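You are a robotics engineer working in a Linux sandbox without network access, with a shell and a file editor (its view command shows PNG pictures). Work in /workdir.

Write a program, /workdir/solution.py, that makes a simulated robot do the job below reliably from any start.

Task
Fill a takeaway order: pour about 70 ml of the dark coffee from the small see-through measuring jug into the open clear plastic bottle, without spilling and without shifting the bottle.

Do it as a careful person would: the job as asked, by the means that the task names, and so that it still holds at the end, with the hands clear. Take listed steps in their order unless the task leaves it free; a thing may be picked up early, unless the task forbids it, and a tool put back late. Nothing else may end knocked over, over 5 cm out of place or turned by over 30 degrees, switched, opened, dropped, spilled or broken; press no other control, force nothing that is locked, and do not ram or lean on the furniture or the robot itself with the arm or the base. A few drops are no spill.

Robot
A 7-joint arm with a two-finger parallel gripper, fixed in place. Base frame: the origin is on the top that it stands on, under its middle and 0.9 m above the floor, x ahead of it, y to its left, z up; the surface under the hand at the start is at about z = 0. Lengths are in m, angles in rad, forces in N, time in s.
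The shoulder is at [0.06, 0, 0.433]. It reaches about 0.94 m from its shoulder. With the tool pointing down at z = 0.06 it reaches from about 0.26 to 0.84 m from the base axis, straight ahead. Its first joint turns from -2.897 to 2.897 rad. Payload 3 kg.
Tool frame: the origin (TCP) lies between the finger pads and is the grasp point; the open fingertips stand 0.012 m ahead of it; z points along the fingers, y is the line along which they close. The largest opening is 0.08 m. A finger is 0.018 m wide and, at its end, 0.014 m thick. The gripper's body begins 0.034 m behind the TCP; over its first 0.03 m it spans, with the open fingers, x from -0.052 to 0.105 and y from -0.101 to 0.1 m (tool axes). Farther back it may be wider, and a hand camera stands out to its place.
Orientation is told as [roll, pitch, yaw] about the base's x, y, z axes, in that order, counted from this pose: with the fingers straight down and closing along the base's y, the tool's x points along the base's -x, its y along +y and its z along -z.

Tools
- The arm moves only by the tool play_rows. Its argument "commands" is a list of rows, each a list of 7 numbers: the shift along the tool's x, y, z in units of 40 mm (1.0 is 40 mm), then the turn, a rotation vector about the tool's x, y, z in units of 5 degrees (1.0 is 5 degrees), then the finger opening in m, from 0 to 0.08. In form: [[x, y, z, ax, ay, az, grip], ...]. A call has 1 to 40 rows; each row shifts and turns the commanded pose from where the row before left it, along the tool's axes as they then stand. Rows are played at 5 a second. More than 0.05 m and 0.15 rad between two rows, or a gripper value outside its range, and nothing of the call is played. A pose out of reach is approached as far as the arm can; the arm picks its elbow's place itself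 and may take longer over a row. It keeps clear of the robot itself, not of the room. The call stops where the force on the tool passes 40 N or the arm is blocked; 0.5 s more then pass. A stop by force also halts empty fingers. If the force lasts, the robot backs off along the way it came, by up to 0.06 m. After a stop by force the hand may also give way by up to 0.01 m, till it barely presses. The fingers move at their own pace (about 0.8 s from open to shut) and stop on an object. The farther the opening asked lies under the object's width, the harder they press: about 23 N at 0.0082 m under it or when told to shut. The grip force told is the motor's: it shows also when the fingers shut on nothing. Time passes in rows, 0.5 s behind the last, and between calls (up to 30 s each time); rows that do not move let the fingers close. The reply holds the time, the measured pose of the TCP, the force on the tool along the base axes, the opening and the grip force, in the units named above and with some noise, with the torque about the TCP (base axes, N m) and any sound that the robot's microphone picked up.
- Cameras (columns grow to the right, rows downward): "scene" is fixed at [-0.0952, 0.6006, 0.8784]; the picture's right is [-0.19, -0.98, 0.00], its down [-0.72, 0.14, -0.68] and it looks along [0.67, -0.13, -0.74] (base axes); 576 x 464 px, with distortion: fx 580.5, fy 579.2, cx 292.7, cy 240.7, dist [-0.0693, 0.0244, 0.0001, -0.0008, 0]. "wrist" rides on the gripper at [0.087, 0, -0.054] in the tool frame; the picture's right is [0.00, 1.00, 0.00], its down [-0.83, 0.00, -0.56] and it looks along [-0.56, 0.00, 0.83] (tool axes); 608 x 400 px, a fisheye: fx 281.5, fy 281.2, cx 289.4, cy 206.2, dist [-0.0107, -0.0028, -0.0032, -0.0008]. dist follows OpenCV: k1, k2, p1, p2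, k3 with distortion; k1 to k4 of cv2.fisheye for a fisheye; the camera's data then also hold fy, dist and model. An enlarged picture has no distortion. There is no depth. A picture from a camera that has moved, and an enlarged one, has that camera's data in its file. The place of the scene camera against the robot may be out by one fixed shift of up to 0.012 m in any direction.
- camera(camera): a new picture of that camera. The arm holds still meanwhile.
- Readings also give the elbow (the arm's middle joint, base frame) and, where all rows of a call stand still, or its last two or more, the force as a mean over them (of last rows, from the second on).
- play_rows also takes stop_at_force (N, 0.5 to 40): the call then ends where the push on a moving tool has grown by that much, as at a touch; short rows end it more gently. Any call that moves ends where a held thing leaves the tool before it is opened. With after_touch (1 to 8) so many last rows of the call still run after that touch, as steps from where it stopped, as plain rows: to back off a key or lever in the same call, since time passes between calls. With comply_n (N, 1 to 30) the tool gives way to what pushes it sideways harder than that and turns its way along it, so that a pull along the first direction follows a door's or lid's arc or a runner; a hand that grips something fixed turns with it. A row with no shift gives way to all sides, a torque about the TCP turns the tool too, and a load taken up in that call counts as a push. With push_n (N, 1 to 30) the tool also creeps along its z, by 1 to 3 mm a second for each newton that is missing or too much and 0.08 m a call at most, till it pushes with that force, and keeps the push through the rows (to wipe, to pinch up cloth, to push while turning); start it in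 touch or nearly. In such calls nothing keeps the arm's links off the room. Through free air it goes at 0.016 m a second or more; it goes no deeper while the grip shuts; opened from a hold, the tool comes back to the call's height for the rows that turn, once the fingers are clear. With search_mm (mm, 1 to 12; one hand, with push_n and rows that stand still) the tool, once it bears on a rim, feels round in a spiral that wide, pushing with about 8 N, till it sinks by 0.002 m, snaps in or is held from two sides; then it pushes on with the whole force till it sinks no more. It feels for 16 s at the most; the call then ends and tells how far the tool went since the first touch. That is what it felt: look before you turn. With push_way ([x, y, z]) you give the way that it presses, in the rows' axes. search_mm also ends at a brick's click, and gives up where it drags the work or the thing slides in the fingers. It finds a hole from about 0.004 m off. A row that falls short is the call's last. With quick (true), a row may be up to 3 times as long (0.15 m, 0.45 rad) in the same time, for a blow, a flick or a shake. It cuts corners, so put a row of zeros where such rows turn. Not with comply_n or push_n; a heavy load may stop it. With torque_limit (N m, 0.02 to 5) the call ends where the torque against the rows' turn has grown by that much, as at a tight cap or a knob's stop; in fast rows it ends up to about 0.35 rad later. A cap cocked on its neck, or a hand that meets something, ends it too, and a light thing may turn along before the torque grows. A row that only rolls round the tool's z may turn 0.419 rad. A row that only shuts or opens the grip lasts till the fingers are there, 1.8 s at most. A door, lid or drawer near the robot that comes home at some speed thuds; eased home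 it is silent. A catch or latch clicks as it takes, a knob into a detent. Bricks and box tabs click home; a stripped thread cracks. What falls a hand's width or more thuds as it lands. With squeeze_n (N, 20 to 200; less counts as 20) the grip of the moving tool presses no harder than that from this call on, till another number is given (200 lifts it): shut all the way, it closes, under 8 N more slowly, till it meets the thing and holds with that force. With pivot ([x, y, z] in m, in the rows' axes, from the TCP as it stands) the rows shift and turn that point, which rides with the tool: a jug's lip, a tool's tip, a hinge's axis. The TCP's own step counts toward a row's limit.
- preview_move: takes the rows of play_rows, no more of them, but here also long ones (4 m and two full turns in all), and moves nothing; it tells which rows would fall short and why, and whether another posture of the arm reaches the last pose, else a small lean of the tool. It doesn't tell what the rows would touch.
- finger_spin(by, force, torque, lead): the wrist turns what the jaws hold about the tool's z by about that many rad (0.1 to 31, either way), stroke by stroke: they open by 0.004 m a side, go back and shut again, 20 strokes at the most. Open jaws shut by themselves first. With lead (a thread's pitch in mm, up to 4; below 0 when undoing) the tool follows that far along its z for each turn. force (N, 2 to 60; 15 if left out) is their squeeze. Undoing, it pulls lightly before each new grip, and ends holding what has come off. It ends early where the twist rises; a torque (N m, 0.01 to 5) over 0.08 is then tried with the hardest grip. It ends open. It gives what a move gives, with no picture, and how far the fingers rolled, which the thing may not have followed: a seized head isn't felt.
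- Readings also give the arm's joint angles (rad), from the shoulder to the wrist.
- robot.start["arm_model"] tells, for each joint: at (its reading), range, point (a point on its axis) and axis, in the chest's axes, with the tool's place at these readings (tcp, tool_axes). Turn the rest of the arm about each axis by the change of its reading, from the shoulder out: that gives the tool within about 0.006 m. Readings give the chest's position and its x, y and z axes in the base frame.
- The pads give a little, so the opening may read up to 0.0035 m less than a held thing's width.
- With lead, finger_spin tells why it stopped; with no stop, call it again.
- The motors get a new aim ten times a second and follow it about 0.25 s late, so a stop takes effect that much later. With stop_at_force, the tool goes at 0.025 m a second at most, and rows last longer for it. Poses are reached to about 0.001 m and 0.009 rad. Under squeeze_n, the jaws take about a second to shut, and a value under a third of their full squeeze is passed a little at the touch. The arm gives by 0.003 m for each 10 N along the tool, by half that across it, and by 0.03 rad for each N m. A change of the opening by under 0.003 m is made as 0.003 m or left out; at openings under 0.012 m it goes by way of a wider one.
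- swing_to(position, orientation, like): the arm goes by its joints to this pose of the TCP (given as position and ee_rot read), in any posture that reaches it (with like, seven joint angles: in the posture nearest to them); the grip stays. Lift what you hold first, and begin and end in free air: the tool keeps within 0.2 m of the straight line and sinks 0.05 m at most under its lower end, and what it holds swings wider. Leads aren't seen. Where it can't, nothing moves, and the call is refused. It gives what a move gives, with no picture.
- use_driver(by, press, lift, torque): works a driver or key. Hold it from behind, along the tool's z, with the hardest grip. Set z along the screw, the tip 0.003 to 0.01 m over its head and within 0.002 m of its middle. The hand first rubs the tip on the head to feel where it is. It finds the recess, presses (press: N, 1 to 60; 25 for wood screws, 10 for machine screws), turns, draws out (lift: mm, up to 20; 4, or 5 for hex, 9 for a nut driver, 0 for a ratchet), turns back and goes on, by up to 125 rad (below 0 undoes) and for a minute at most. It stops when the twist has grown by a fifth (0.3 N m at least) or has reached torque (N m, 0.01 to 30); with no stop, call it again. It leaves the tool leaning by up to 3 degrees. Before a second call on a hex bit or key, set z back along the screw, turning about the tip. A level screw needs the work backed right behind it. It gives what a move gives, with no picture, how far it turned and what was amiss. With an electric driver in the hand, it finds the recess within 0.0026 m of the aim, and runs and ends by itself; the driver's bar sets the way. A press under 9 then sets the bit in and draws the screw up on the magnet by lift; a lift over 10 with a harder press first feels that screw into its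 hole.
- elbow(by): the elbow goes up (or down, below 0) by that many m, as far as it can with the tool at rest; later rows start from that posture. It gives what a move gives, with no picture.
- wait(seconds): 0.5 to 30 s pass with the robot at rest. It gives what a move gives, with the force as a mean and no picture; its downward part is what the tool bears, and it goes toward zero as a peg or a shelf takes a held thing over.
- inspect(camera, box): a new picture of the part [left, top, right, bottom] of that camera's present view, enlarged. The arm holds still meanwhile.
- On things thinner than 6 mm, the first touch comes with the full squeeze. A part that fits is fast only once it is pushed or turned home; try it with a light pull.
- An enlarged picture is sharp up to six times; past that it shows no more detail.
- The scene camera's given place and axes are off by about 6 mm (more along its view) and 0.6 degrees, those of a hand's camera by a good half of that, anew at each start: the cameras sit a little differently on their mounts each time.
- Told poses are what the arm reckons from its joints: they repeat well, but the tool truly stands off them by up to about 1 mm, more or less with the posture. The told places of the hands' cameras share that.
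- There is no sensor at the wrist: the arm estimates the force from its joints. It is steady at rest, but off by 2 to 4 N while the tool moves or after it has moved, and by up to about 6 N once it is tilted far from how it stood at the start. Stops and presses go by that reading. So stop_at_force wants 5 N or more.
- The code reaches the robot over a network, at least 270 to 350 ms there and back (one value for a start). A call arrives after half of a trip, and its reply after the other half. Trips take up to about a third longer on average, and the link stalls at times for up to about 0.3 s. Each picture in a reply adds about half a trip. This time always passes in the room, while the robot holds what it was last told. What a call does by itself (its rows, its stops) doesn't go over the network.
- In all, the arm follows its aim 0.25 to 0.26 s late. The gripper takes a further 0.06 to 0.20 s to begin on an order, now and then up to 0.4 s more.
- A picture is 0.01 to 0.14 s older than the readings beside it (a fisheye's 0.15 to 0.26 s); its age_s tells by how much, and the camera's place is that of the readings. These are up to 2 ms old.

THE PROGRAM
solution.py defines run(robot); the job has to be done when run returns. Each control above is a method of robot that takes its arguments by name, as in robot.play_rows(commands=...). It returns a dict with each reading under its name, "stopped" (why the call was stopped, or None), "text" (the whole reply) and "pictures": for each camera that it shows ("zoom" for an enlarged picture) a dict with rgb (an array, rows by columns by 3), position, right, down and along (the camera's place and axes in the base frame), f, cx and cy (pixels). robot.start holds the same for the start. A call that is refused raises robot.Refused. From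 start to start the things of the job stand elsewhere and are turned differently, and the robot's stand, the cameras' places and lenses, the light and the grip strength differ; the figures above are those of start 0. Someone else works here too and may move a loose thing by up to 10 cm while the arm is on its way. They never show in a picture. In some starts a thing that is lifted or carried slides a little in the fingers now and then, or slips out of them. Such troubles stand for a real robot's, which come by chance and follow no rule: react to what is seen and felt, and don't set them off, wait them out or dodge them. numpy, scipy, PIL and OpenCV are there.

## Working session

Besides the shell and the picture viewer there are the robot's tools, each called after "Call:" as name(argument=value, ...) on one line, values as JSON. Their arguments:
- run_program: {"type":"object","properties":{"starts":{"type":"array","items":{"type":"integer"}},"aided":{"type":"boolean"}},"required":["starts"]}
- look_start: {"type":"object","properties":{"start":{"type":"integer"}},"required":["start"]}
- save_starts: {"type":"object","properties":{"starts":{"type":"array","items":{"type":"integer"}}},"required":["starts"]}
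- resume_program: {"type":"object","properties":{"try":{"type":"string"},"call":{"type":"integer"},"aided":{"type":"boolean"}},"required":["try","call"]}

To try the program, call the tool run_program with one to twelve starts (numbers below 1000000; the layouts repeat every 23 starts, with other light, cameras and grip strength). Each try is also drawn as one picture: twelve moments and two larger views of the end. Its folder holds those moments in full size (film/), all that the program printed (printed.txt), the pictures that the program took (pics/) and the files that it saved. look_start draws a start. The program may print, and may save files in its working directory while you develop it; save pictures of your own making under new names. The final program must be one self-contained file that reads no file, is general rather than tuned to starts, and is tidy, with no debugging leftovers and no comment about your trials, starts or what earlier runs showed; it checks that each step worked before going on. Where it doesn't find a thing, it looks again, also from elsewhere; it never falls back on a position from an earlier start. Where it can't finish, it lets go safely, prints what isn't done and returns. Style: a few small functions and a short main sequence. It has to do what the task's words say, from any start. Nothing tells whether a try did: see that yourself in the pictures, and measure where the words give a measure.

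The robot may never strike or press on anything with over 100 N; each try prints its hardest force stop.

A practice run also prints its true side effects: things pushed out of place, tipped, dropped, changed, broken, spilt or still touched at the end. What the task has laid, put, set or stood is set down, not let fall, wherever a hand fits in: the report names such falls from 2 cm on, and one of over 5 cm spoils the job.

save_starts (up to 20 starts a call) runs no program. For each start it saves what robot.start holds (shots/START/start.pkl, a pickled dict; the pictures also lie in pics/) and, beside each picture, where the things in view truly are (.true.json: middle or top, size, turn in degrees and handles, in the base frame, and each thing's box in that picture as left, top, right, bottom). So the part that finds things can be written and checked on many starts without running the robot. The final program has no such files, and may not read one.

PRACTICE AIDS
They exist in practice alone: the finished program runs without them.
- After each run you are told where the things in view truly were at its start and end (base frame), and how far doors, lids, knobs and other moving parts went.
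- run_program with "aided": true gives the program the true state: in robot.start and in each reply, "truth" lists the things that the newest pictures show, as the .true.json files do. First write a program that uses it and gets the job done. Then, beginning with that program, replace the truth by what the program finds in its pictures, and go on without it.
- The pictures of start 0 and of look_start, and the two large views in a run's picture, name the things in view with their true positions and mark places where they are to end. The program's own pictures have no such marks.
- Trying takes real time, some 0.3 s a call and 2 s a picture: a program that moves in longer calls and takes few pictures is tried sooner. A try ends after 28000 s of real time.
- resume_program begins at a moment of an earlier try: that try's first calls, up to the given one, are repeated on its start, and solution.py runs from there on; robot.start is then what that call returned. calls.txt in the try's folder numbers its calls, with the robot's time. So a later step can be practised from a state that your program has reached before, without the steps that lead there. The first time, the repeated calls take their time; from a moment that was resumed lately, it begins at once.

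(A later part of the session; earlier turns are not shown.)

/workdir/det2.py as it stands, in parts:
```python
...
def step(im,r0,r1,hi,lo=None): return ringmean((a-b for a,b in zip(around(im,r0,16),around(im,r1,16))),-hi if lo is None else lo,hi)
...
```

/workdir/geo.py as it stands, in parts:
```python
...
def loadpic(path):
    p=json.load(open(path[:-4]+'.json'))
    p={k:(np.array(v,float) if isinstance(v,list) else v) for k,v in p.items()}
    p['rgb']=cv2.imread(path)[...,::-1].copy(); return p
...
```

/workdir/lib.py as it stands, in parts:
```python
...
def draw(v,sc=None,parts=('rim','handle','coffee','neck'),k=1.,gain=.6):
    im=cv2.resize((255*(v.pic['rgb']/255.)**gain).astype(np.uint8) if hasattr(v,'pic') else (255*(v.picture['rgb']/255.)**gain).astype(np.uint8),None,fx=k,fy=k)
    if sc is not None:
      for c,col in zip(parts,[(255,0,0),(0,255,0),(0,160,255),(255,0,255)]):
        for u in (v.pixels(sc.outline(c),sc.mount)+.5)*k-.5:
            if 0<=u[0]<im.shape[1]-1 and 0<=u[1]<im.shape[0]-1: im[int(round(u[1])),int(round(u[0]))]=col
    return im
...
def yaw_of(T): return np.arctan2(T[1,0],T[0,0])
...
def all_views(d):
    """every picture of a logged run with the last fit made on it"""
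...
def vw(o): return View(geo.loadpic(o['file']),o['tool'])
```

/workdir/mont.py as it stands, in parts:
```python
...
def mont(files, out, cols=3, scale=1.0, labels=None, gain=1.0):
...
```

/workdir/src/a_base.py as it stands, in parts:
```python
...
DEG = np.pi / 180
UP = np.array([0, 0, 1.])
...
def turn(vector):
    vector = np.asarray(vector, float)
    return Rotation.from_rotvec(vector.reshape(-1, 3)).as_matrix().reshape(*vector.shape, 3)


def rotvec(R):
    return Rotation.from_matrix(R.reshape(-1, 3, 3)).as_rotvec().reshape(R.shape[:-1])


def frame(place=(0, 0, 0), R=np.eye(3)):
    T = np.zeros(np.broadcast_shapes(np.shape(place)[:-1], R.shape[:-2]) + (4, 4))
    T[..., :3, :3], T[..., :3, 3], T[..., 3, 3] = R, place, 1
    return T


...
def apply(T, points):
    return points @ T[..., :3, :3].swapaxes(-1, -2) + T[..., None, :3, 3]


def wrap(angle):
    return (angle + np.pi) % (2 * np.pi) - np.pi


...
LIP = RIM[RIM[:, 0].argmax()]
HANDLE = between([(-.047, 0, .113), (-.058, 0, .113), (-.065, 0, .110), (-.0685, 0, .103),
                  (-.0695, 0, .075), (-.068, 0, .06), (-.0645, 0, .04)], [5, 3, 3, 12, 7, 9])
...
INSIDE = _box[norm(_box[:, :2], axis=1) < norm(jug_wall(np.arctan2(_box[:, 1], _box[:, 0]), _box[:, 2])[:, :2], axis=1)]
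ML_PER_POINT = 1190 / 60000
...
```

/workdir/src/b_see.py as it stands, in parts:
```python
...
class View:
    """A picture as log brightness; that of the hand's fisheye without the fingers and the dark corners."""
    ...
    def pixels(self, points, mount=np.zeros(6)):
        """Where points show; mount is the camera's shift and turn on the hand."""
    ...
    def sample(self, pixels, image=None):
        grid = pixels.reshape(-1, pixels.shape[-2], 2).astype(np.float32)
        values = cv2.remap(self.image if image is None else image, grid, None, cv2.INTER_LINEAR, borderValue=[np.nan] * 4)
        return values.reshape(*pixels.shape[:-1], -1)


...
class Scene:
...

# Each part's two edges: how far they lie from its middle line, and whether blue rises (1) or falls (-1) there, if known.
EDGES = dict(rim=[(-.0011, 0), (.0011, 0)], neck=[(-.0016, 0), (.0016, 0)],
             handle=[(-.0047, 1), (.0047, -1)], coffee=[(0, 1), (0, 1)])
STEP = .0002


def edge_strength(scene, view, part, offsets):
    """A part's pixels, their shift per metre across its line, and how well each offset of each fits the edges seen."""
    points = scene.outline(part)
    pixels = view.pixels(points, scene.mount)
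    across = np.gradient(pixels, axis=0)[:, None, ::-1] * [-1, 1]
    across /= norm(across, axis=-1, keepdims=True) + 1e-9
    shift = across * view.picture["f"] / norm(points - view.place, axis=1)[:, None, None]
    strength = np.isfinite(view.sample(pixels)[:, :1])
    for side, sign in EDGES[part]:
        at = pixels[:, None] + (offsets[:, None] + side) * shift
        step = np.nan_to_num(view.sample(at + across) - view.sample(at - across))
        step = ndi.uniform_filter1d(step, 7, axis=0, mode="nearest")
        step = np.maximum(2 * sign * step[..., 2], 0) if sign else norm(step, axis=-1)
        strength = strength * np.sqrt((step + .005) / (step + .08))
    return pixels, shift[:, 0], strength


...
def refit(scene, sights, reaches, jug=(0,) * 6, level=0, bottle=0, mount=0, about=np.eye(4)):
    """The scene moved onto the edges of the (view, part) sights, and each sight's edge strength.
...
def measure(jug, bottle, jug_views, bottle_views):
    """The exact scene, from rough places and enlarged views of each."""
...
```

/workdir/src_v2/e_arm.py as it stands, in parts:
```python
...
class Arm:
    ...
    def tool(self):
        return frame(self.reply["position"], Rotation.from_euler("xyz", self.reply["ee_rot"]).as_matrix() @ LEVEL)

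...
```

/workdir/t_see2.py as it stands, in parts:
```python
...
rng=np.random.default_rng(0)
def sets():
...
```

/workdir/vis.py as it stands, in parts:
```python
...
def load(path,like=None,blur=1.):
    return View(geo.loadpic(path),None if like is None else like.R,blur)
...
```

```bash
cd /workdir && cat > t_hand.py <<'E'
from t_see2 import *
if not os.path.exists('H.pkl'):
    D=[]
    for name,J,B,Z in sets():
        sc,q=measure(np.r_[J[:2],0],np.r_[B,0],Z[::2],Z[1::2])
        yaw=J[2] if '#' not in name else yaw_of(sc.jug)
        sc.jug[:3,:3]=turn(yaw*UP); D.append((name,sc.__dict__,[(v.picture,v.tool) for v in Z[::2]]))
    pickle.dump(D,open('H.pkl','wb'))
D=[(n,Scene(**d),[View(*a) for a in Z]) for n,d,Z in pickle.load(open('H.pkl','rb'))]
ys=np.arange(0,360,1.5)*DEG
def prof(sc,v):
    P=apply(sc.jug@frame(R=turn(ys[:,None]*UP)),HANDLE); px=v.pixels(P,sc.mount)
    ac=np.gradient(px,axis=1)[...,::-1]*[-1,1]; ac/=norm(ac,axis=-1,keepdims=True)+1e-9
    sh=ac*(v.picture['f']/norm(P-v.place,axis=-1))[...,None]
    off=np.arange(-9,9.1,.5)*.001
    return v.sample(px[:,:,None]+off[:,None]*sh[:,:,None])   # yaw,pt,off,3
PR=[[prof(sc,v) for v in Z] for n,sc,Z in D]
def ev(f,name):
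    m=[];e=[]
    for pr in PR:
        s=sum(f(p) for p in pr); s=s-np.median(s); top=np.r_[s[-2:],s[:3]].max(); m.append(s[5:-4].max()/top); e.append(wrap(ys[s.argmax()])/DEG)
    m=np.array(m); print('%-40s worst %s mean %.2f err %.1f'%(name,np.sort(m)[::-1][:5].round(2),m.mean(),np.abs(e).max()),[D[i][0] for i in np.argsort(-m)[:3]])
for w in ([0,0,1],[-1,0,1],[-.5,0,1],[-.75,0,1],[-.5,.5,.5],[-1,.5,1],[1/3]*3):
  for lim in (.03,.08):
    for (a,b,c,d) in ((11,17,3,7),(11,14,4,7)):
        def f(p):
            g=np.nan_to_num(p@np.array(w)); L=g[...,a:b].mean(-1)-g[...,c:d].mean(-1); R=g[...,37-b:37-a].mean(-1)-g[...,37-d:37-c].mean(-1)
            L,R=(ndi.uniform_filter1d(x,7,axis=1,mode='nearest') for x in (L,R))
            return np.clip(np.minimum(L,R)/lim,-1,1).mean(1)
        ev(f,str((np.round(w,2),lim,a,b,c,d)))
E
python t_hand.py
```

```text
(array([0, 0, 1]), 0.03, 11, 17, 3, 7)   worst [3.57 3.34 2.04 0.92 0.89] mean 0.83 err 172.5 ['59', '50', '68']
(array([0, 0, 1]), 0.03, 11, 14, 4, 7)   worst [4.89 1.58 1.19 0.97 0.89] mean 0.77 err 171.0 ['50', '68', '59']
(array([0, 0, 1]), 0.08, 11, 17, 3, 7)   worst [4.7  1.09 0.76 0.72 0.64] mean 0.38 err 139.5 ['59', '68', '46']
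(array([0, 0, 1]), 0.08, 11, 14, 4, 7)   worst [1.15 0.79 0.76 0.71 0.67] mean 0.39 err 171.0 ['59', '68', '024_start200#20(115)']
(array([-1,  0,  1]), 0.03, 11, 17, 3, 7) worst [0.8  0.59 0.59 0.56 0.49] mean 0.36 err 3.0 ['59', '46', '50']
(array([-1,  0,  1]), 0.03, 11, 14, 4, 7) worst [1.21 0.56 0.54 0.5  0.48] mean 0.35 err 150.0 ['59', '50', '46']
(array([-1,  0,  1]), 0.08, 11, 17, 3, 7) worst [0.69 0.54 0.35 0.34 0.3 ] mean 0.23 err 3.0 ['59', '46', '50']
(array([-1,  0,  1]), 0.08, 11, 14, 4, 7) worst [0.59 0.51 0.39 0.35 0.3 ] mean 0.22 err 1.5 ['59', '46', '50']
(array([-0.5,  0. ,  1. ]), 0.03, 11, 17, 3, 7) worst [3.18 0.88 0.85 0.79 0.76] mean 0.59 err 124.5 ['50', '59', '023_start73#111(59)']
(array([-0.5,  0. ,  1. ]), 0.03, 11, 14, 4, 7) worst [6.76 0.84 0.82 0.7  0.67] mean 0.67 err 124.5 ['50', '59', '023_start73#111(59)']
(array([-0.5,  0. ,  1. ]), 0.08, 11, 17, 3, 7) worst [0.84 0.51 0.49 0.45 0.45] mean -79.37 err 124.5 ['59', '023_start73#111(59)', '023_start73#22(125)']
(array([-0.5,  0. ,  1. ]), 0.08, 11, 14, 4, 7) worst [0.85 0.48 0.45 0.43 0.42] mean 0.17 err 124.5 ['59', '024_start200#20(115)', '023_start73#111(59)']
(array([-0.75,  0.  ,  1.  ]), 0.03, 11, 17, 3, 7) worst [2.61 0.71 0.7  0.65 0.62] mean 0.50 err 124.5 ['50', '023_start73#111(59)', '59']
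(array([-0.75,  0.  ,  1.  ]), 0.03, 11, 14, 4, 7) worst [4.74 0.82 0.64 0.63 0.56] mean 0.54 err 124.5 ['50', '59', '023_start73#111(59)']
(array([-0.75,  0.  ,  1.  ]), 0.08, 11, 17, 3, 7) worst [3.62 0.58 0.5  0.4  0.37] mean 0.37 err 126.0 ['50', '59', '46']
(array([-0.75,  0.  ,  1.  ]), 0.08, 11, 14, 4, 7) worst [3.92 0.79 0.45 0.38 0.37] mean 0.37 err 124.5 ['50', '59', '46']
(array([-0.5,  0.5,  0.5]), 0.03, 11, 17, 3, 7) worst [3.97 1.33 0.83 0.82 0.74] mean 0.62 err 172.5 ['50', '59', '023_start73#111(59)']
(array([-0.5,  0.5,  0.5]), 0.03, 11, 14, 4, 7) worst [16.97  0.82  0.77  0.73  0.71] mean 0.97 err 124.5 ['50', '59', '023_start73#111(59)']
(array([-0.5,  0.5,  0.5]), 0.08, 11, 17, 3, 7) worst [2.04 0.49 0.48 0.46 0.46] mean 0.28 err 139.5 ['59', '023_start73#111(59)', '58']
(array([-0.5,  0.5,  0.5]), 0.08, 11, 14, 4, 7) worst [1.01 0.65 0.47 0.46 0.46] mean 0.27 err 172.5 ['59', '024_start200#20(115)', '58']
(array([-1. ,  0.5,  1. ]), 0.03, 11, 17, 3, 7) worst [3.14 0.85 0.82 0.81 0.68] mean 0.59 err 124.5 ['50', '023_start73#111(59)', '58']
(array([-1. ,  0.5,  1. ]), 0.03, 11, 14, 4, 7) worst [6.3  0.85 0.79 0.68 0.67] mean 0.66 err 124.5 ['50', '023_start73#111(59)', '59']
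(array([-1. ,  0.5,  1. ]), 0.08, 11, 17, 3, 7) worst [8.42 0.66 0.55 0.49 0.47] mean 0.58 err 126.0 ['50', '59', '023_start73#111(59)']
(array([-1. ,  0.5,  1. ]), 0.08, 11, 14, 4, 7) worst [0.73 0.48 0.43 0.43 0.42] mean 0.09 err 124.5 ['59', '023_start73#111(59)', '024_start200#20(115)']
(array([0.33, 0.33, 0.33]), 0.03, 11, 17, 3, 7) worst [2.34 1.49 1.44 1.27 1.11] mean -1.32 err 139.5 ['65', '023_start73#22(125)', '52']
(array([0.33, 0.33, 0.33]), 0.03, 11, 14, 4, 7) worst [7.45 2.81 1.89 1.66 1.6 ] mean 0.85 err 172.5 ['68', '59', '023_start73#22(125)']
(array([0.33, 0.33, 0.33]), 0.08, 11, 17, 3, 7) worst [1.84 1.5  1.48 1.32 1.08] mean 0.34 err 139.5 ['52', '023_start73#22(125)', '58']
(array([0.33, 0.33, 0.33]), 0.08, 11, 14, 4, 7) worst [6.96 4.93 3.2  2.99 2.46] mean 1.05 err 141.0 ['59', '68', '023_start73#22(125)']
```

```bash
cd /workdir && python - <<'E'
s=open('t_hand.py').read(); s=s[:s.index('for w in (')]
s+='''
w=np.array([-1,0,1.])
def mk(lim,sm,a=11,b=16,c=3,d=7,both=False):
    def f(p):
        g=np.nan_to_num(p@w); L=g[...,a:b].mean(-1)-g[...,c:d].mean(-1); R=g[...,37-b:37-a].mean(-1)-g[...,37-d:37-c].mean(-1)
        if sm==0: return np.minimum(np.clip(L/lim,-1,1).mean(1),np.clip(R/lim,-1,1).mean(1))
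        L,R=(ndi.uniform_filter1d(x,sm,axis=1,mode='nearest') for x in (L,R))
        return np.clip(np.minimum(L,R)/lim,-1,1).mean(1)
    return f
for lim in (.08,.2):
    for sm in (0,7,15): ev(mk(lim,sm),str((lim,sm)))
def edge(p,kind,k=2,fl=.08):
    st=np.nan_to_num(p[:,:,k:]-p[:,:,:-k]); st=ndi.uniform_filter1d(st,7,axis=1,mode='nearest'); n=st.shape[2]; i=int(round((n-1)/2-9.4)); L,R=st[:,:,i],-st[:,:,n-1-i]
    if kind=='chroma': L,R=np.maximum(L@w,0),np.maximum(R@w,0)
    elif kind=='norm': L,R=norm(L,axis=-1),norm(R,axis=-1)
    elif kind=='gated': L,R=norm(L,axis=-1)*(L@w>0),norm(R,axis=-1)*(R@w>0)
    elif kind=='mix': L,R=np.sqrt(norm(L,axis=-1)*np.maximum(L@w,0)),np.sqrt(norm(R,axis=-1)*np.maximum(R@w,0))
    return np.sqrt((L+.005)/(L+fl)*(R+.005)/(R+fl)).mean(1)
for kind in('norm','chroma','gated','mix'):
    for k in(2,4): ev(lambda p:edge(p,kind,k),kind+str(k))
ev(lambda p:edge(p,'mix',4)+.5*mk(.08,0)(p),'comb')
ims=[]
for n,sc,Z in D:
    if n in('59','46','50'):
        for v in Z:
            ims.append(draw(v,sc,parts=('handle',),k=400/v.image.shape[0])); c=v.image@w; c=np.clip((c-np.median(c))*500+100,0,255).astype(np.uint8); ims.append(cv2.resize(np.dstack([c]*3),(400,400)))
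mont(ims,'viz/a.png',4,scale=.9)
'''
exec(s)
E
```

```text
(0.08, 0)                                worst [0.57 0.48 0.47 0.33 0.3 ] mean 0.23 err 3.0 ['59', '46', '50']
(0.08, 7)                                worst [0.68 0.55 0.35 0.32 0.3 ] mean 0.23 err 1.5 ['59', '46', '50']
(0.08, 15)                               worst [0.64 0.51 0.38 0.37 0.29] mean 0.22 err 3.0 ['46', '59', '55']
(0.2, 0)                                 worst [0.47 0.41 0.39 0.26 0.25] mean 0.17 err 3.0 ['46', '50', '59']
(0.2, 7)                                 worst [0.5  0.46 0.31 0.29 0.26] mean 0.17 err 1.5 ['59', '46', '50']
(0.2, 15)                                worst [0.48 0.43 0.34 0.28 0.24] mean 0.17 err 1.5 ['46', '59', '50']
norm2                                    worst [1.37 1.16 1.08 0.76 0.65] mean 0.52 err 9.0 ['024_start200#128(115)', '024_start200#69(115)', '024_start200#20(115)']
norm4                                    worst [1.37 1.19 1.01 0.91 0.64] mean 0.55 err 9.0 ['024_start200#128(115)', '024_start200#69(115)', '024_start200#20(115)']
chroma2                                  worst [0.34 0.32 0.31 0.3  0.27] mean 0.18 err 1.5 ['024_start200#69(115)', '024_start200#20(115)', '46']
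chroma4                                  worst [0.34 0.32 0.31 0.28 0.28] mean 0.18 err 1.5 ['46', '024_start200#69(115)', '59']
gated2                                   worst [0.47 0.39 0.36 0.35 0.34] mean 0.27 err 1.5 ['024_start200#69(115)', '024_start201#20(117)', '024_start201#83(115)']
gated4                                   worst [0.43 0.43 0.38 0.37 0.37] mean 0.28 err 1.5 ['024_start201#83(115)', '024_start201#20(117)', '024_start201#193(50)']
mix2                                     worst [0.41 0.34 0.31 0.29 0.28] mean 0.20 err 1.5 ['024_start200#69(115)', '024_start200#20(115)', '46']
mix4                                     worst [0.35 0.34 0.33 0.29 0.28] mean 0.21 err 1.5 ['024_start200#69(115)', '46', '59']
comb                                     worst [0.41 0.4  0.34 0.27 0.24] mean 0.20 err 1.5 ['46', '59', '023_start73#22(125)']
```

View /workdir/viz/a.png

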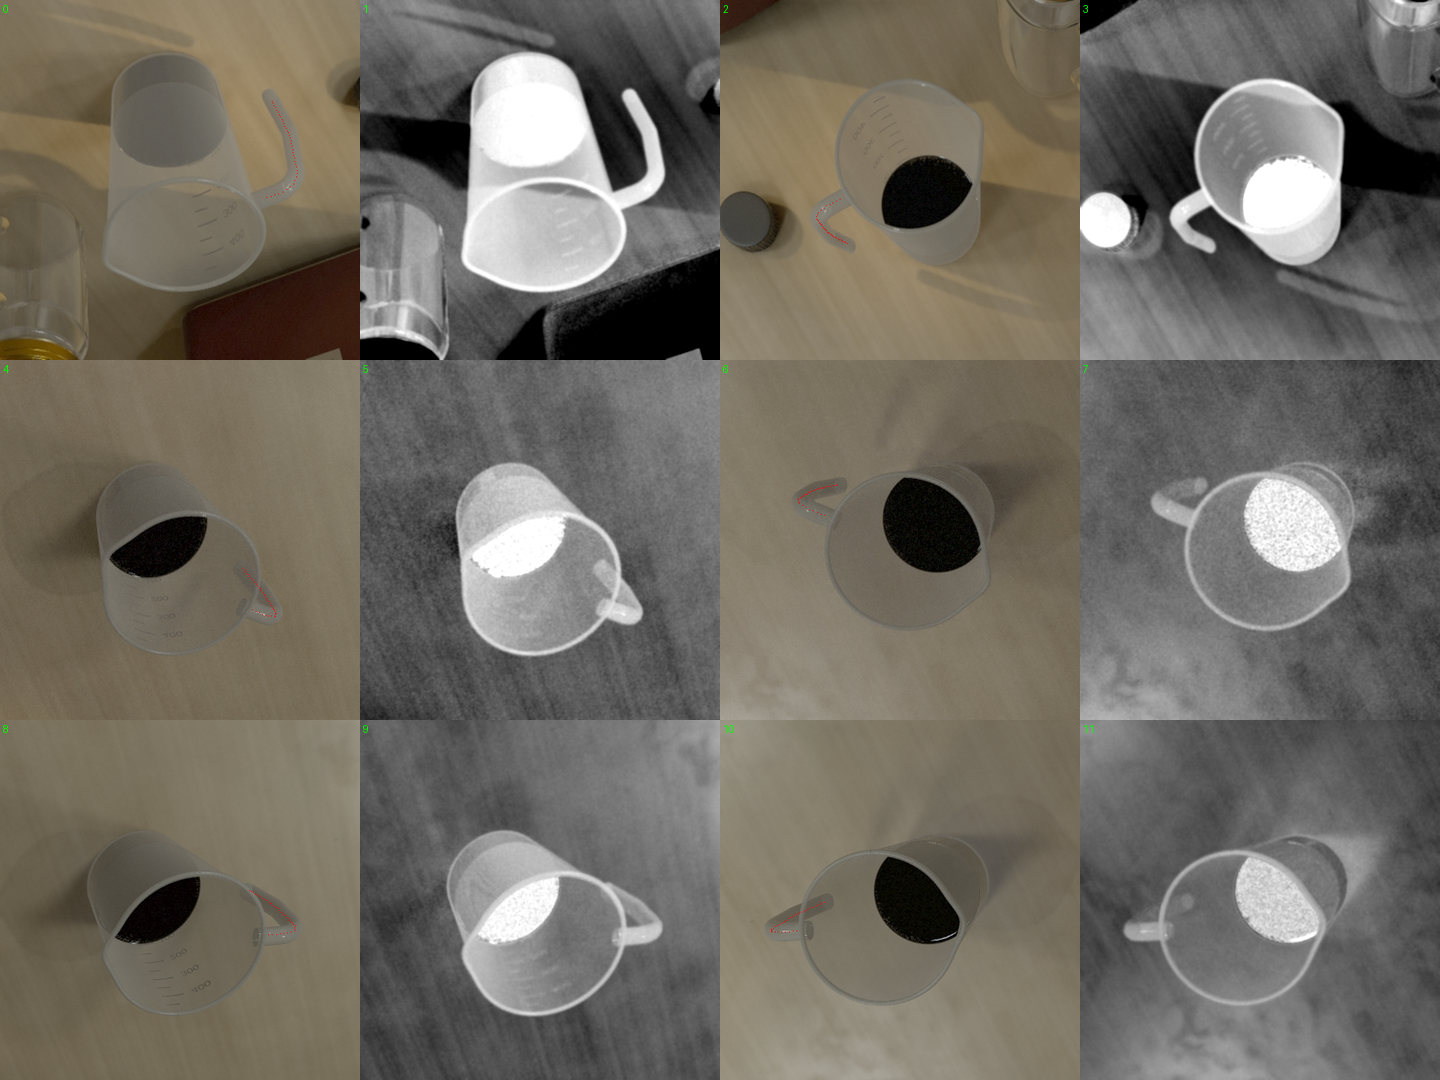

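```bash
cd /workdir && python - <<'E'
p='src/b_see.py'; s=open(p).read()
a=s.index("# Each part's two edges"); b=s.index("STEP = .0002")
s=s[:a]+'''MILKY, DARK = np.array([-1.5, 0, 1.5]), np.array([-1., 0, 0])     # changes of colour
EDGES = dict(rim=[(-.0011, MILKY), (.0011, -MILKY)], handle=[(-.0047, MILKY), (.0047, -MILKY)],
             neck=[(-.0016, DARK), (.0016, -DARK)], coffee=[(0, -DARK), (0, -DARK)])    # each with its offset
'''+s[b:]
s=s.replace("for side, sign in EDGES","for side, change in EDGES").replace("step = np.maximum(2 * sign * step[..., 2], 0) if sign else norm(step, axis=-1)","step = np.maximum(step @ change, 0) + ANY * norm(step, axis=-1)").replace("STEP = .0002","STEP = .0002\nANY = .1")
s=s.replace("(step + .005) / (step + .08)","(step + .002) / (step + .08)")
open(p,'w').write(s)
E
python t_see2.py | cut -c1-130
cat > t_in.py <<'E'
from lib import *
import lib
def dataset():
    D=[]
    for d in sorted(glob.glob('runs/01[5-9]_*')+glob.glob('runs/0[2-9]?_*')):
        if not os.path.exists(d+'/log.pkl'): continue
        try: V=all_views(d)
        except Exception as e: continue
        for o in V:
            if o['file'] and 'wrist' in o['file'] and 'scene' in o and ('key' in o or (d<'runs/017' and 'handle' not in o['parts'])):
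                D.append(dict(name=d[5:]+'#%d'%o['n'],file=o['file'],tool=o['tool'],scene=o['scene'].__dict__,truth=o['truth'].get('measuring jug')))
    return D
WIDE=dict(jug=(.008,.0005,.012,.03,.12,.02),level=.008)
def fit(sc,v,reaches=(.02,.01,.004,.001)):
    hold=inv(sc.jug)@v.tool; about=frame(hold[:3,3])
    return refit(sc,[(v,'rim'),(v,'coffee')],reaches,about=about,**WIDE)
if __name__=='__main__':
    D=dataset(); print(len(D)); R=[]
    for o in D:
        v=View(geo.loadpic(o['file']),o['tool']); s0=Scene(**o['scene']); t=time.time(); sc,q=fit(s0,v); t=time.time()-t
        E=inv(s0.jug)@sc.jug; dl=(apply(sc.jug,LIP[None])-apply(s0.jug,LIP[None]))[0]*1000
        o['ref']=sc.__dict__; o['q']=q; R.append(q)
        if norm(dl)>2.5 or abs(sc.ml-s0.ml)>6 or q[0]<.3: print(o['name'],'ml %.0f->%.0f'%(s0.ml,sc.ml),q.round(2),dl.round(1),(rotvec(E[:3,:3])/DEG).round(1),'%.2fs'%t)
    print(np.percentile(R,[0,5,50,100],axis=0)); pickle.dump(D,open('IN.pkl','wb'))
E
python t_in.py
```

```text
46 J [1.6 1.1] 0.7 B [ 1.5 -0.2] V 100 [0.46 0.4  0.51 0.53 0.71 0.59 0.71 0.53] 1.24/0.65 0.7
47 J [-0.6  0.5] 0.3 B [0.5 0.6] V 108 [0.49 0.45 0.53 0.92 0.76 0.54 0.5  0.24] 0.75/0.21 0.6
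48 J [ 0.8 -0.8] 0.5 B [1.1 0.3] V 123 [0.48 0.56 0.49 0.66 0.78 0.57 0.34 0.46] 0.79/0.24 0.7
49 J [0.9 1.8] 0.2 B [-0.7  0.9] V 126 [0.47 0.47 0.43 0.57 0.64 0.59 0.32 0.34] 0.66/0.18 0.7
50 J [1.1 0.3] 0.5 B [ 0.4 -1.8] V 100 [0.47 0.52 0.41 0.68 0.72 0.59 0.23 0.29] 0.52/0.21 0.8
51 J [ 0.1 -0.2] -0.3 B [1.2 0.4] V 107 [0.42 0.47 0.41 0.54 0.74 0.64 0.29 0.54] 0.84/0.32 0.7
52 J [0.6 0.7] -0.5 B [1.7 0.4] V 126 [0.58 0.46 0.55 0.92 0.53 0.54 0.62 0.32] 0.95/0.32 0.7
53 J [ 0.2 -1.3] -0.3 B [-0.7  0.1] V 131 [0.48 0.5  0.48 0.73 0.77 0.56 0.4  0.31] 0.71/0.21 0.7
54 J [ 1.6 -1.2] -0.1 B [ 1.3 -0. ] V 122 [0.46 0.49 0.44 0.61 0.65 0.56 0.48 0.49] 0.97/0.19 0.7
55 J [-2.3  0. ] -0.2 B [-1.1 -0.1] V 98 [0.5  0.49 0.52 0.69 0.69 0.59 0.6  0.27] 0.88/0.37 0.7
56 J [-0.1 -1.2] -0.4 B [0.9 0.9] V 119 [0.46 0.47 0.44 0.54 0.69 0.61 0.46 0.54] 1.00/0.32 0.7
57 J [-1.2 -1.8] -0.4 B [-0.3 -1.1] V 123 [0.45 0.45 0.44 0.55 0.69 0.6  0.17 0.46] 0.63/0.23 0.8
58 J [ 0.9 -0. ] -0.6 B [ 1.1 -0.4] V 106 [0.52 0.47 0.53 0.8  0.74 0.54 0.31 0.27] 0.58/0.27 0.7
59 J [0.6 0.4] -0.0 B [-0.9 -0.4] V 104 [0.45 0.54 0.44 0.6  0.69 0.6  0.27 0.22] 0.50/0.22 0.8
60 J [0.1 1.8] 0.5 B [ 1.5 -0.4] V 114 [0.5  0.53 0.51 0.68 0.69 0.56 0.25 0.23] 0.50/0.27 0.7
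61 J [-0.7 -1.4] -0.2 B [-0.2 -0.3] V 123 [0.45 0.46 0.45 0.54 0.57 0.62 0.22 0.56] 0.78/0.33 0.8
62 J [-0.1 -1.4] 0.6 B [-0.7 -1.8] V 105 [0.41 0.45 0.4  0.6  0.65 0.6  0.21 0.36] 0.58/0.25 0.6
63 J [-0.   0.9] -0.6 B [1.5 1.2] V 115 [0.44 0.68 0.43 0.52 0.72 0.64 0.22 0.44] 0.67/0.22 0.7
64 J [0.5 0.5] 0.1 B [ 0.2 -0.8] V 100 [0.44 0.54 0.4  0.63 0.71 0.56 0.32 0.27] 0.58/0.18 0.8
65 J [-2.4 -0.6] 0.8 B [-1.2  0.4] V 121 [0.46 0.52 0.43 0.57 0.67 0.6  0.57 0.13] 0.72/0.21 0.8
66 J [-0.4 -0.7] -0.5 B [-1.2  0.1] V 106 [0.52 0.66 0.53 0.61 0.79 0.57 0.36 0.24] 0.63/0.27 0.7
67 J [-0.4  1.7] -0.2 B [0.3 0.7] V 101 [0.5  0.59 0.48 0.62 0.72 0.7  0.33 0.28] 0.62/0.25 0.7
68 J [-0.6 -0.6] 0.9 B [-0.9  0.8] V 114 [0.44 0.54 0.46 0.59 0.72 0.59 0.44 0.23] 0.67/0.24 0.8
023_start73#22(125) J [0. 0.] 0.7 B [ 0.1 -0.1] V 125 [0.49 0.51 0.53 0.92 0.73 0.65 0.29 0.27] 0.56/0.27 0.7
023_start73#111(59) J [ 0.1 -0.1] 0.4 B [-0. -0.] V 60 [0.48 0.49 0.53 0.92 0.73 0.69 0.27 0.32] 0.59/0.23 0.7
024_start200#20(115) J [0.1 0.1] 0.5 B [-0.2  0.2] V 116 [0.44 0.47 0.49 0.93 0.67 0.62 0.16 0.21] 0.40/0.23 0.7
024_start200#69(115) J [-0.   0.1] 9.1 B [-0.1  0.1] V 116 [0.43 0.47 0.5  0.93 0.67 0.63 0.19 0.21] 0.40/0.26 0.7
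024_start200#128(115) J [-0.   0.1] 9.2 B [-0.   0.1] V 115 [0.43 0.47 0.53 0.93 0.67 0.62 0.19 0.2 ] 0.44/0.26 0.7
024_start200#170(116) J [0.1 0. ] 0.6 B [-0.1  0. ] V 115 [0.45 0.52 0.52 0.93 0.67 0.62 0.23 0.21] 0.49/0.20 0.7
024_start200#230(116) J [-0.   0.1] 0.7 B [-0.1  0. ] V 116 [0.55 0.47 0.56 0.93 0.69 0.62 0.67 0.29] 0.96/0.28 0.7
024_start201#20(117) J [-0.  -0.3] 0.1 B [-0.   0.2] V 119 [0.47 0.68 0.51 0.93 0.73 0.64 0.24 0.31] 0.56/0.21 0.8
024_start201#83(115) J [ 0.1 -0.4] 0.4 B [-0.2  0.2] V 118 [0.47 0.65 0.51 0.93 0.74 0.63 0.27 0.34] 0.62/0.21 0.7
024_start201#193(50) J [-0.  -0.1] -0.0 B [0.1 0.1] V 51 [0.48 0.64 0.51 0.92 0.74 0.58 0.29 0.31] 0.59/0.21 0.7
175
015_start70#38 ml 123->100 [0.46 0.93] [ 2.7  1.  -1.7] [-3.2  1.7  0.9] 0.18s
015_start70#40 ml 112->100 [0.46 0.93] [1.  1.8 0.3] [-2.1 -0.3  0.7] 0.18s
015_start70#43 ml 120->100 [0.51 0.93] [-0.4  1.5  2.4] [-0.4 -2.5 -0.1] 0.17s
016_start76#36 ml 112->105 [0.58 0.66] [-0.2  0.1  0.7] [-0.1 -1.8 -0. ] 0.20s
016_start76#43 ml 112->105 [0.57 0.66] [0.2 0.5 0.2] [-0.6 -1.3  0. ] 0.19s
016_start77#41 ml 120->126 [0.6  0.66] [ 2.5  0.7 -2.8] [0.  2.6 0. ] 0.20s
016_start79#38 ml 139->131 [0.61 0.74] [-0.5 -0.4  0.9] [ 0.4 -2.1 -0.1] 0.18s
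017_start105#39 ml 116->89 [0.62 0.65] [1.3 0.6 0.3] [-0.2 -4.5  0.4] 0.19s
018_start105#39 ml 106->97 [0.6  0.52] [ 0.8 -0.5 -0.1] [ 0.1 -1.5 -0.1] 0.19s
023_start73#64 ml 68->60 [0.32 0.89] [-1.1 -0.6 -0.5] [ 0.8  1.1 -0.3] 0.19s
023_start73#70 ml 48->48 [0.29 0.93] [-0.1 -0.2  0.4] [ 0.1 -0.7 -0.1] 0.19s
024_start200#84 ml 117->116 [0.52 0.93] [-1.6 -2.  -0.6] [-0.9  1.1  0.8] 0.18s
024_start200#87 ml 117->116 [0.53 0.94] [-1.6 -2.1 -0.6] [-1.   1.1  0.8] 0.17s
024_start200#90 ml 9->110 [0.61 0.93] [ 14.7   2.1 -26.5] [6.2 2.3 2.1] 0.18s
024_start200#93 ml 51->114 [0.6  0.94] [ 3.8 -4.7 -8.7] [ 2.  -0.3  2.9] 0.15s
024_start200#94 ml 85->114 [0.6  0.94] [  2.9  -4.8 -11.3] [-1.7  1.4  1.9] 0.16s
024_start200#96 ml 109->115 [0.59 0.94] [ 5.6 -2.4  1.5] [-1.8 -3.2  1.8] 0.15s
024_start200#188 ml 116->115 [0.55 0.93] [-2.  -1.4 -0.9] [-0.8  1.2  0.7] 0.17s
024_start200#191 ml 116->115 [0.54 0.93] [-2.5 -0.9 -1.3] [-0.8  1.5  0.7] 0.18s
024_start201#44 ml 118->119 [0.56 0.94] [-1.5  1.5 -2.2] [ 0.1  1.6 -0.1] 0.17s
024_start201#47 ml 115->118 [0.56 0.94] [-4.4  3.5 -9.2] [-0.1  5.1  0.1] 0.16s
024_start201#48 ml 115->119 [0.57 0.94] [-4.4  3.3 -9. ] [-0.2  5.   0.1] 0.16s
024_start201#50 ml 117->119 [0.55 0.94] [-2.6  1.8 -3.5] [-0.1  2.4  0.1] 0.16s
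024_start201#128 ml 89->82 [0.58 0.91] [ 0.8 -0.7 -1.5] [-0.1  2.  -0.1] 0.19s
024_start201#130 ml 11->58 [0.61 0.85] [-0.8  0.6  0.9] [ 1.  -1.8  0.2] 0.19s
[[0.295 0.466]
 [0.404 0.634]
 [0.564 0.933]
 [0.652 0.941]]
```

```bash
cd /workdir && cat > t_in2.py <<'E'
from t_in import *
D=pickle.load(open('IN.pkl','rb'))[::2]; lib.ANY=float(sys.argv[1]); reaches=eval(sys.argv[2]); rng=np.random.default_rng(1); good=[];bad=[]; same=[]
for o in D:
    v=View(geo.loadpic(o['file']),o['tool']); ref=Scene(**o['ref']); hold=inv(ref.jug)@v.tool; A=frame(hold[:3,3])
    for k in range(3):
        by=rng.uniform([-.012,0,0,-.05,-.2,-.02],[.012,0,.02,.05,.2,.02])*(1 if k else .15)
        if k==1: by[2]*=.2; by[0]*=.3
        s0=replace(ref,jug=ref.jug@A@frame(by[:3],turn(by[3:]))@inv(A)); 
        ml=ref.ml+(rng.uniform(0,25) if ref.jug[2,2]<.6 else 0); s0.level=np.sort(INSIDE@s0.jug[2,:3])[int(ml/ML_PER_POINT)]
        sc,q=fit(s0,v,reaches); dl=norm(apply(sc.jug,LIP[None])-apply(ref.jug,LIP[None]))*1000
        (good if dl<3 and abs(sc.ml-ref.ml)<10 else bad).append((o['name'],k,dl,sc.ml-ref.ml,*q))
G=np.array([g[2:] for g in good]); print(sys.argv[1:],'good',len(good),'lip %.1f ml %.1f'%(G[:,0].mean(),G[:,1].std()),'q',np.percentile(G[:,2:],[0,2,50],axis=0).round(2).tolist(),'bad',len(bad))
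for b in bad[:14]: print('  ',b[0],b[1],np.round(b[2:],2))
E
(python t_in2.py .1 "(.02,.01,.004,.001)" > o1.txt &  python t_in2.py .4 "(.02,.01,.004,.001)" > o2.txt; wait); cat o1.txt o2.txt
```

```text
['.1', '(.02,.01,.004,.001)'] good 263 lip 0.2 ml 0.4 q [[0.29, 0.48], [0.32, 0.54], [0.56, 0.93]] bad 1
   024_start200#289 2 [ 7.17 20.29  0.53  0.54]
['.4', '(.02,.01,.004,.001)'] good 264 lip 0.3 ml 0.5 q [[0.53, 0.58], [0.55, 0.61], [0.65, 0.95]] bad 0
```

```bash
cd /workdir && sed -i 's/^ANY = .1/ANY = .3/' src/b_see.py && (python t_see2.py | awk '{print $1,$(NF-1)}' | tr '\n' ' ' > o1.txt &  python t_in2.py .3 "(.02,.008,.002)" > o2.txt; wait); cat o1.txt; echo; cat o2.txt; python - <<'E'
from t_in import *
D=pickle.load(open('IN.pkl','rb')); rng=np.random.default_rng(0); fs=sorted(glob.glob('runs/01[2-4]*/pics/*wrist.png')); Q=[]
for k in range(60):
    o=D[rng.integers(len(D))]; pic=geo.loadpic(o['file']); pic['rgb']=geo.loadpic(fs[rng.integers(len(fs))])['rgb']; v=View(pic,o['tool'])
    Q.append(fit(Scene(**o['ref']),v,(.02,.008,.002))[1])
print('no jug in hand',np.percentile(Q,[50,90,100],axis=0).T)
from t_see2 import sets
Q=[];T=[]
for name,J,B,Z in sets():
    T.append(measure(np.r_[J[:2],0],np.r_[B,0],Z[::2],Z[1::2])[1]); Q.append(measure(np.r_[B,0],np.r_[J[:2],0],Z[1::2],Z[::2])[1])
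print('true',np.min(T,0).round(2),'swapped',np.max(Q,0).round(2),np.median(Q,0).round(2))
E
```

```text
46 1.29/0.71 47 0.84/0.28 48 0.91/0.33 49 0.79/0.25 50 0.70/0.30 51 0.94/0.38 52 1.02/0.39 53 0.84/0.31 54 1.04/0.25 55 1.01/0.45 56 1.09/0.45 57 0.73/0.31 58 0.72/0.39 59 0.69/0.35 60 0.67/0.35 61 0.86/0.37 62 0.68/0.33 63 0.79/0.30 64 0.69/0.27 65 0.85/0.29 66 0.79/0.39 67 0.78/0.33 68 0.77/0.34 023_start73#22(125) 0.70/0.35 023_start73#111(59) 0.73/0.32 024_start200#20(115) 0.50/0.34 024_start200#69(115) 0.48/0.41 024_start200#128(115) 0.53/0.45 024_start200#170(116) 0.56/0.35 024_start200#230(116) 1.04/0.34 024_start201#20(117) 0.68/0.29 024_start201#83(115) 0.71/0.29 024_start201#193(50) 0.69/0.29 
['.3', '(.02,.008,.002)'] good 263 lip 0.3 ml 0.5 q [[0.47, 0.56], [0.5, 0.59], [0.63, 0.95]] bad 1
   024_start200#199 2 [ 3.66 -0.38  0.57  0.95]
no jug in hand [[0.235 0.295 0.411]
 [0.288 0.507 0.62 ]]
true [0.47 0.48 0.45 0.57 0.59 0.58 0.19 0.23] swapped [0.19 0.38 0.19 0.4  0.27 0.33 0.31 0.42] [0.11 0.18 0.1  0.11 0.13 0.17 0.16 0.19]
```

```bash
cd /workdir && python - <<'E'
p='src/b_see.py'; s=open(p).read()
a=s.index("MILKY, DARK ="); b=s.index("def edge_strength")
s=s[:a]+'''# Each part's half width, how its colour differs from what is beside it, and how much any other change counts.
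MILKY, DARK = np.array([-1.5, 0, 1.5]), np.array([-1., 0, 0])
LOOKS = dict(rim=(.0011, MILKY, .4), handle=(.0047, MILKY, 0), neck=(.0016, DARK, .1), coffee=(0, DARK, .1))
STEP = .0002


'''+s[b:]
s=s.replace('''    for side, change in EDGES[part]:
        at = pixels[:, None] + (offsets[:, None] + side) * shift
''','''    half, colour, other = LOOKS[part]
    for side in (-1 if half else 1, 1):
        at = pixels[:, None] + (offsets[:, None] + side * half) * shift
''').replace("np.maximum(step @ change, 0) + ANY * norm(step, axis=-1)","np.maximum(-side * step @ colour, 0) + other * norm(step, axis=-1)")
open(p,'w').write(s)
E
python t_see2.py | awk '{print $1,$(NF-1)}' | tr '\n' ' ' > o1.txt & python - <<'E'
import os; os.chdir('/workdir')
import sys; sys.path.insert(0,'.')
from t_in import *
np.set_printoptions(precision=2)
for d,lo,hi in (('runs/023_start73',49,74),('runs/024_start200',257,292),('runs/024_start201',110,135)):
    V=[o for o in all_views(d) if 'key' in o and lo<=o['n']<=hi]; s0=V[0]['scene']; h0=V[0]['hold']; print(d); lev=s0.level
    for o in V:
        v=vw(o); g=replace(s0,jug=v.tool@inv(h0),level=o['scene'].level); S=[(v,'rim'),(v,'coffee')]
        a,qa=refit(g,S,(.02,.008,.002),jug=(.01,.0005,.01,.03,.12,.03),level=.008,about=h0)
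        if o is V[0]: h0=inv(a.jug)@v.tool; g=a
        b,qb=refit(g,S,(.01,.002),jug=(0,0,0,0,.02,0),level=.008,about=h0)
        c,qc=refit(g,S,(.01,.002),level=.008)
        f=lambda s:'%.1f ml %5.1f lip %s'%(np.arccos(s.jug[2,2])/DEG,s.ml,((apply(s.jug,LIP[None])-apply(g.jug,LIP[None]))[0]*1000).round(1))
        print(o['n'],'%.1f'%(np.arccos(g.jug[2,2])/DEG),'| wide',f(a),qa,'| pitch',f(b),qb,'| fixed %.1f'%c.ml,qc)
E
wait; cat o1.txt
```

```text
runs/023_start73
49 8.6 | wide 8.6 ml 126.2 lip [0. 0. 0.] [0.64 0.93] | pitch 8.6 ml 126.2 lip [ 0.  0. -0.] [0.64 0.93] | fixed 126.2 [0.64 0.93]
52 45.0 | wide 45.7 ml 121.4 lip [ 0.2 -0.2 -1.1] [0.61 0.87] | pitch 45.0 ml 124.8 lip [-0.  0. -0.] [0.51 0.88] | fixed 124.8 [0.5  0.88]
54 60.0 | wide 60.2 ml 112.2 lip [ 0.1 -0.2 -0.9] [0.56 0.93] | pitch 59.7 ml 112.5 lip [ 0.5 -0.   0.4] [0.45 0.93] | fixed 112.0 [0.45 0.93]
56 62.7 | wide 63.5 ml 108.7 lip [-0.2 -0.6 -1.3] [0.59 0.91] | pitch 62.6 ml 109.3 lip [ 0.2 -0.   0.2] [0.47 0.89] | fixed 108.8 [0.47 0.88]
58 65.0 | wide 64.9 ml 110.4 lip [-0.   0.3 -1.4] [0.56 0.93] | pitch 65.1 ml 107.8 lip [-0.1  0.  -0.1] [0.42 0.92] | fixed 107.9 [0.42 0.91]
60 67.3 | wide 66.7 ml 104.8 lip [ 0.6  0.  -0.7] [0.57 0.93] | pitch 66.9 ml  99.1 lip [ 0.7 -0.1  0.5] [0.45 0.86] | fixed 97.2 [0.44 0.85]
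62 69.5 | wide 68.9 ml  86.3 lip [ 0.4 -0.3 -0.4] [0.54 0.91] | pitch 69.3 ml  82.9 lip [ 0.4 -0.   0.2] [0.46 0.92] | fixed 82.2 [0.44 0.91]
64 71.5 | wide 72.5 ml  61.7 lip [-0.5 -0.4 -1.3] [0.57 0.84] | pitch 71.4 ml  63.6 lip [ 0.1 -0.   0. ] [0.45 0.86] | fixed 63.9 [0.45 0.85]
66 72.0 | wide 72.0 ml  57.6 lip [ 0.4 -0.2 -0.7] [0.57 0.93] | pitch 71.5 ml  58.1 lip [ 0.9 -0.1  0.5] [0.45 0.92] | fixed 56.2 [0.43 0.92]
68 72.6 | wide 72.8 ml  53.5 lip [ 0.3 -0.3 -1.1] [0.57 0.93] | pitch 72.0 ml  53.9 lip [ 1.2 -0.1  0.6] [0.44 0.91] | fixed 51.4 [0.4  0.89]
70 73.0 | wide 73.1 ml  48.7 lip [-0.  -0.1 -0.6] [0.53 0.93] | pitch 72.8 ml  48.9 lip [ 0.4 -0.   0.2] [0.47 0.93] | fixed 47.7 [0.46 0.93]
72 44.5 | wide 44.7 ml  56.3 lip [ 0.5 -0.1 -0.7] [0.61 0.83] | pitch 44.2 ml  56.1 lip [ 0.3 -0.   0.5] [0.52 0.83] | fixed 55.6 [0.53 0.83]
74 7.9 | wide 7.9 ml  59.6 lip [ 0.5  0.2 -0.3] [0.65 0.93] | pitch 7.7 ml  59.5 lip [-0.   0.   0.4] [0.62 0.93] | fixed 60.9 [0.62 0.93]
runs/024_start200
257 5.3 | wide 5.3 ml 115.6 lip [0. 0. 0.] [0.62 0.94] | pitch 5.3 ml 115.6 lip [ 0. -0.  0.] [0.62 0.94] | fixed 115.6 [0.62 0.94]
260 45.2 | wide 46.0 ml 113.1 lip [ 0.5  0.2 -0.7] [0.73 0.93] | pitch 45.8 ml 114.3 lip [ 0.7 -0.1 -1. ] [0.69 0.93] | fixed 114.3 [0.71 0.91]
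263 60.8 | wide 61.2 ml 102.1 lip [ 0.7 -0.   0.2] [0.69 0.92] | pitch 61.0 ml 105.9 lip [ 0.2 -0.  -0.2] [0.73 0.81] | fixed 106.3 [0.74 0.81]
265 62.7 | wide 63.1 ml 103.6 lip [ 0.4  0.  -0.1] [0.72 0.93] | pitch 62.8 ml 105.7 lip [ 0.2 -0.  -0.1] [0.73 0.92] | fixed 106.1 [0.73 0.92]
267 64.0 | wide 63.9 ml 104.4 lip [ 0.4 -0.1  0.7] [0.7  0.92] | pitch 64.1 ml 105.0 lip [ 0.1 -0.  -0.1] [0.69 0.82] | fixed 105.2 [0.7  0.82]
269 65.5 | wide 65.4 ml 104.8 lip [0.4 0.6 0.1] [0.71 0.92] | pitch 65.7 ml 103.9 lip [ 0.3 -0.1 -0.2] [0.7  0.89] | fixed 104.7 [0.7  0.88]
271 67.5 | wide 66.5 ml 100.1 lip [-0.1  0.5  0.8] [0.71 0.92] | pitch 67.6 ml  97.0 lip [ 0.1 -0.  -0.1] [0.72 0.87] | fixed 97.4 [0.72 0.87]
273 69.1 | wide 68.9 ml  86.2 lip [ 0.1  0.8 -0. ] [0.72 0.86] | pitch 69.2 ml  84.4 lip [ 0.1 -0.  -0.1] [0.7 0.8] | fixed 84.7 [0.7 0.8]
275 71.1 | wide 70.6 ml  72.2 lip [ 0.2 -0.1  0.3] [0.71 0.9 ] | pitch 71.4 ml  70.2 lip [ 0.4 -0.1 -0.2] [0.73 0.87] | fixed 71.3 [0.72 0.86]
277 71.4 | wide 71.2 ml  61.4 lip [ 0.8 -0.2  0.4] [0.65 0.88] | pitch 72.0 ml  61.2 lip [ 0.9 -0.2 -0.5] [0.73 0.85] | fixed 63.7 [0.7  0.83]
279 72.1 | wide 71.5 ml  57.6 lip [0.3 0.1 0.8] [0.69 0.92] | pitch 72.4 ml  56.8 lip [ 0.4 -0.1 -0.2] [0.72 0.87] | fixed 58.0 [0.71 0.86]
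281 74.3 | wide 74.5 ml  44.3 lip [ 0.9 -0.1  0.1] [0.69 0.91] | pitch 74.8 ml  44.9 lip [ 0.9 -0.2 -0.4] [0.72 0.87] | fixed 46.5 [0.69 0.84]
283 73.9 | wide 73.9 ml  39.6 lip [ 0.5 -0.1 -0. ] [0.71 0.91] | pitch 74.2 ml  38.9 lip [ 0.5 -0.1 -0.3] [0.73 0.91] | fixed 39.6 [0.71 0.9 ]
285 74.7 | wide 74.6 ml  36.3 lip [0.5 0.5 0.4] [0.67 0.92] | pitch 74.9 ml  36.4 lip [ 0.4 -0.1 -0.2] [0.72 0.88] | fixed 37.3 [0.72 0.87]
287 75.7 | wide 76.5 ml  30.5 lip [ 0.9 -0.8  0.1] [0.73 0.92] | pitch 76.2 ml  33.7 lip [ 0.8 -0.2 -0.4] [0.66 0.87] | fixed 34.4 [0.73 0.86]
289 44.6 | wide 45.8 ml  36.8 lip [ 0.3  0.3 -1.1] [0.72 0.92] | pitch 45.1 ml  37.6 lip [ 0.6 -0.1 -0.9] [0.69 0.91] | fixed 38.5 [0.7  0.89]
292 4.5 | wide 4.8 ml  40.3 lip [ 0.3  0.  -0.4] [0.63 0.94] | pitch 5.0 ml  40.8 lip [-0.1  0.  -1. ] [0.61 0.94] | fixed 36.8 [0.6  0.92]
runs/024_start201
110 19.2 | wide 19.2 ml 120.0 lip [0. 0. 0.] [0.65 0.94] | pitch 19.2 ml 120.0 lip [-0.  0.  0.] [0.65 0.94] | fixed 120.0 [0.65 0.94]
113 45.2 | wide 45.3 ml 117.7 lip [-0.6  0.2  0.3] [0.71 0.94] | pitch 45.0 ml 120.2 lip [-0.2  0.1  0.3] [0.69 0.93] | fixed 120.3 [0.66 0.93]
116 61.3 | wide 61.9 ml 103.0 lip [ 0.2 -0.5 -0.6] [0.69 0.92] | pitch 61.4 ml 105.0 lip [ 0.2 -0.1 -0.2] [0.68 0.93] | fixed 105.4 [0.68 0.93]
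118 61.7 | wide 61.8 ml 105.2 lip [ 0.  -0.   0.1] [0.7  0.92] | pitch 61.6 ml 106.4 lip [-0.  0.  0.] [0.72 0.92] | fixed 106.2 [0.72 0.92]
120 64.2 | wide 63.5 ml 109.8 lip [-0.4  0.2  1.1] [0.68 0.92] | pitch 63.9 ml 110.2 lip [-0.4  0.3  0.4] [0.71 0.87] | fixed 109.4 [0.6  0.88]
122 65.8 | wide 66.3 ml 103.5 lip [-0.1  0.4 -0.2] [0.71 0.92] | pitch 65.5 ml 107.0 lip [-0.5  0.4  0.4] [0.69 0.9 ] | fixed 105.2 [0.65 0.91]
124 66.0 | wide 65.5 ml 103.3 lip [-0.2  0.   0.6] [0.69 0.91] | pitch 65.9 ml 103.0 lip [-0.1  0.1  0.1] [0.71 0.89] | fixed 102.7 [0.7  0.89]
126 68.1 | wide 67.7 ml  97.9 lip [-0.2  0.4  0.1] [0.72 0.87] | pitch 68.0 ml  95.8 lip [-0.2  0.1  0.1] [0.7  0.88] | fixed 95.3 [0.7  0.88]
128 70.4 | wide 69.3 ml  82.3 lip [-0.6  0.3  0.8] [0.7  0.91] | pitch 70.3 ml  78.9 lip [-0.2  0.2  0.2] [0.72 0.89] | fixed 78.4 [0.71 0.89]
130 73.9 | wide 75.7 ml  55.0 lip [ 0.9  0.1 -0.6] [0.71 0.85] | pitch 73.3 ml   5.5 lip [-0.8  0.6  0.5] [0.71 0.33] | fixed 3.8 [0.65 0.3 ]
132 42.4 | wide 42.5 ml  58.3 lip [-0.6 -0.1 -0. ] [0.71 0.92] | pitch 42.1 ml  58.7 lip [-0.2  0.1  0.4] [0.69 0.92] | fixed 58.4 [0.69 0.92]
135 67.6 | wide 68.0 ml  48.1 lip [-0.  -0.3 -0.2] [0.7  0.92] | pitch 67.6 ml  49.5 lip [ 0.1 -0.1 -0.1] [0.7  0.92] | fixed 49.7 [0.71 0.92]
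46 1.21/0.63 47 0.69/0.17 48 0.72/0.19 49 0.60/0.16 50 0.38/0.17 51 0.77/0.27 52 0.92/0.28 53 0.63/0.14 54 0.93/0.16 55 0.80/0.32 56 0.94/0.22 57 0.58/0.20 58 0.48/0.17 59 0.35/0.17 60 0.43/0.20 61 0.73/0.30 62 0.49/0.18 63 0.60/0.18 64 0.51/0.14 65 0.67/0.17 66 0.51/0.22 67 0.51/0.20 68 0.61/0.22 023_start73#22(125) 0.45/0.21 023_start73#111(59) 0.49/0.18 024_start200#20(115) 0.35/0.19 024_start200#69(115) 0.37/0.17 024_start200#128(115) 0.38/0.16 024_start200#170(116) 0.42/0.18 024_start200#230(116) 0.90/0.26 024_start201#20(117) 0.50/0.16 024_start201#83(115) 0.58/0.17 024_start201#193(50) 0.54/0.17 
```

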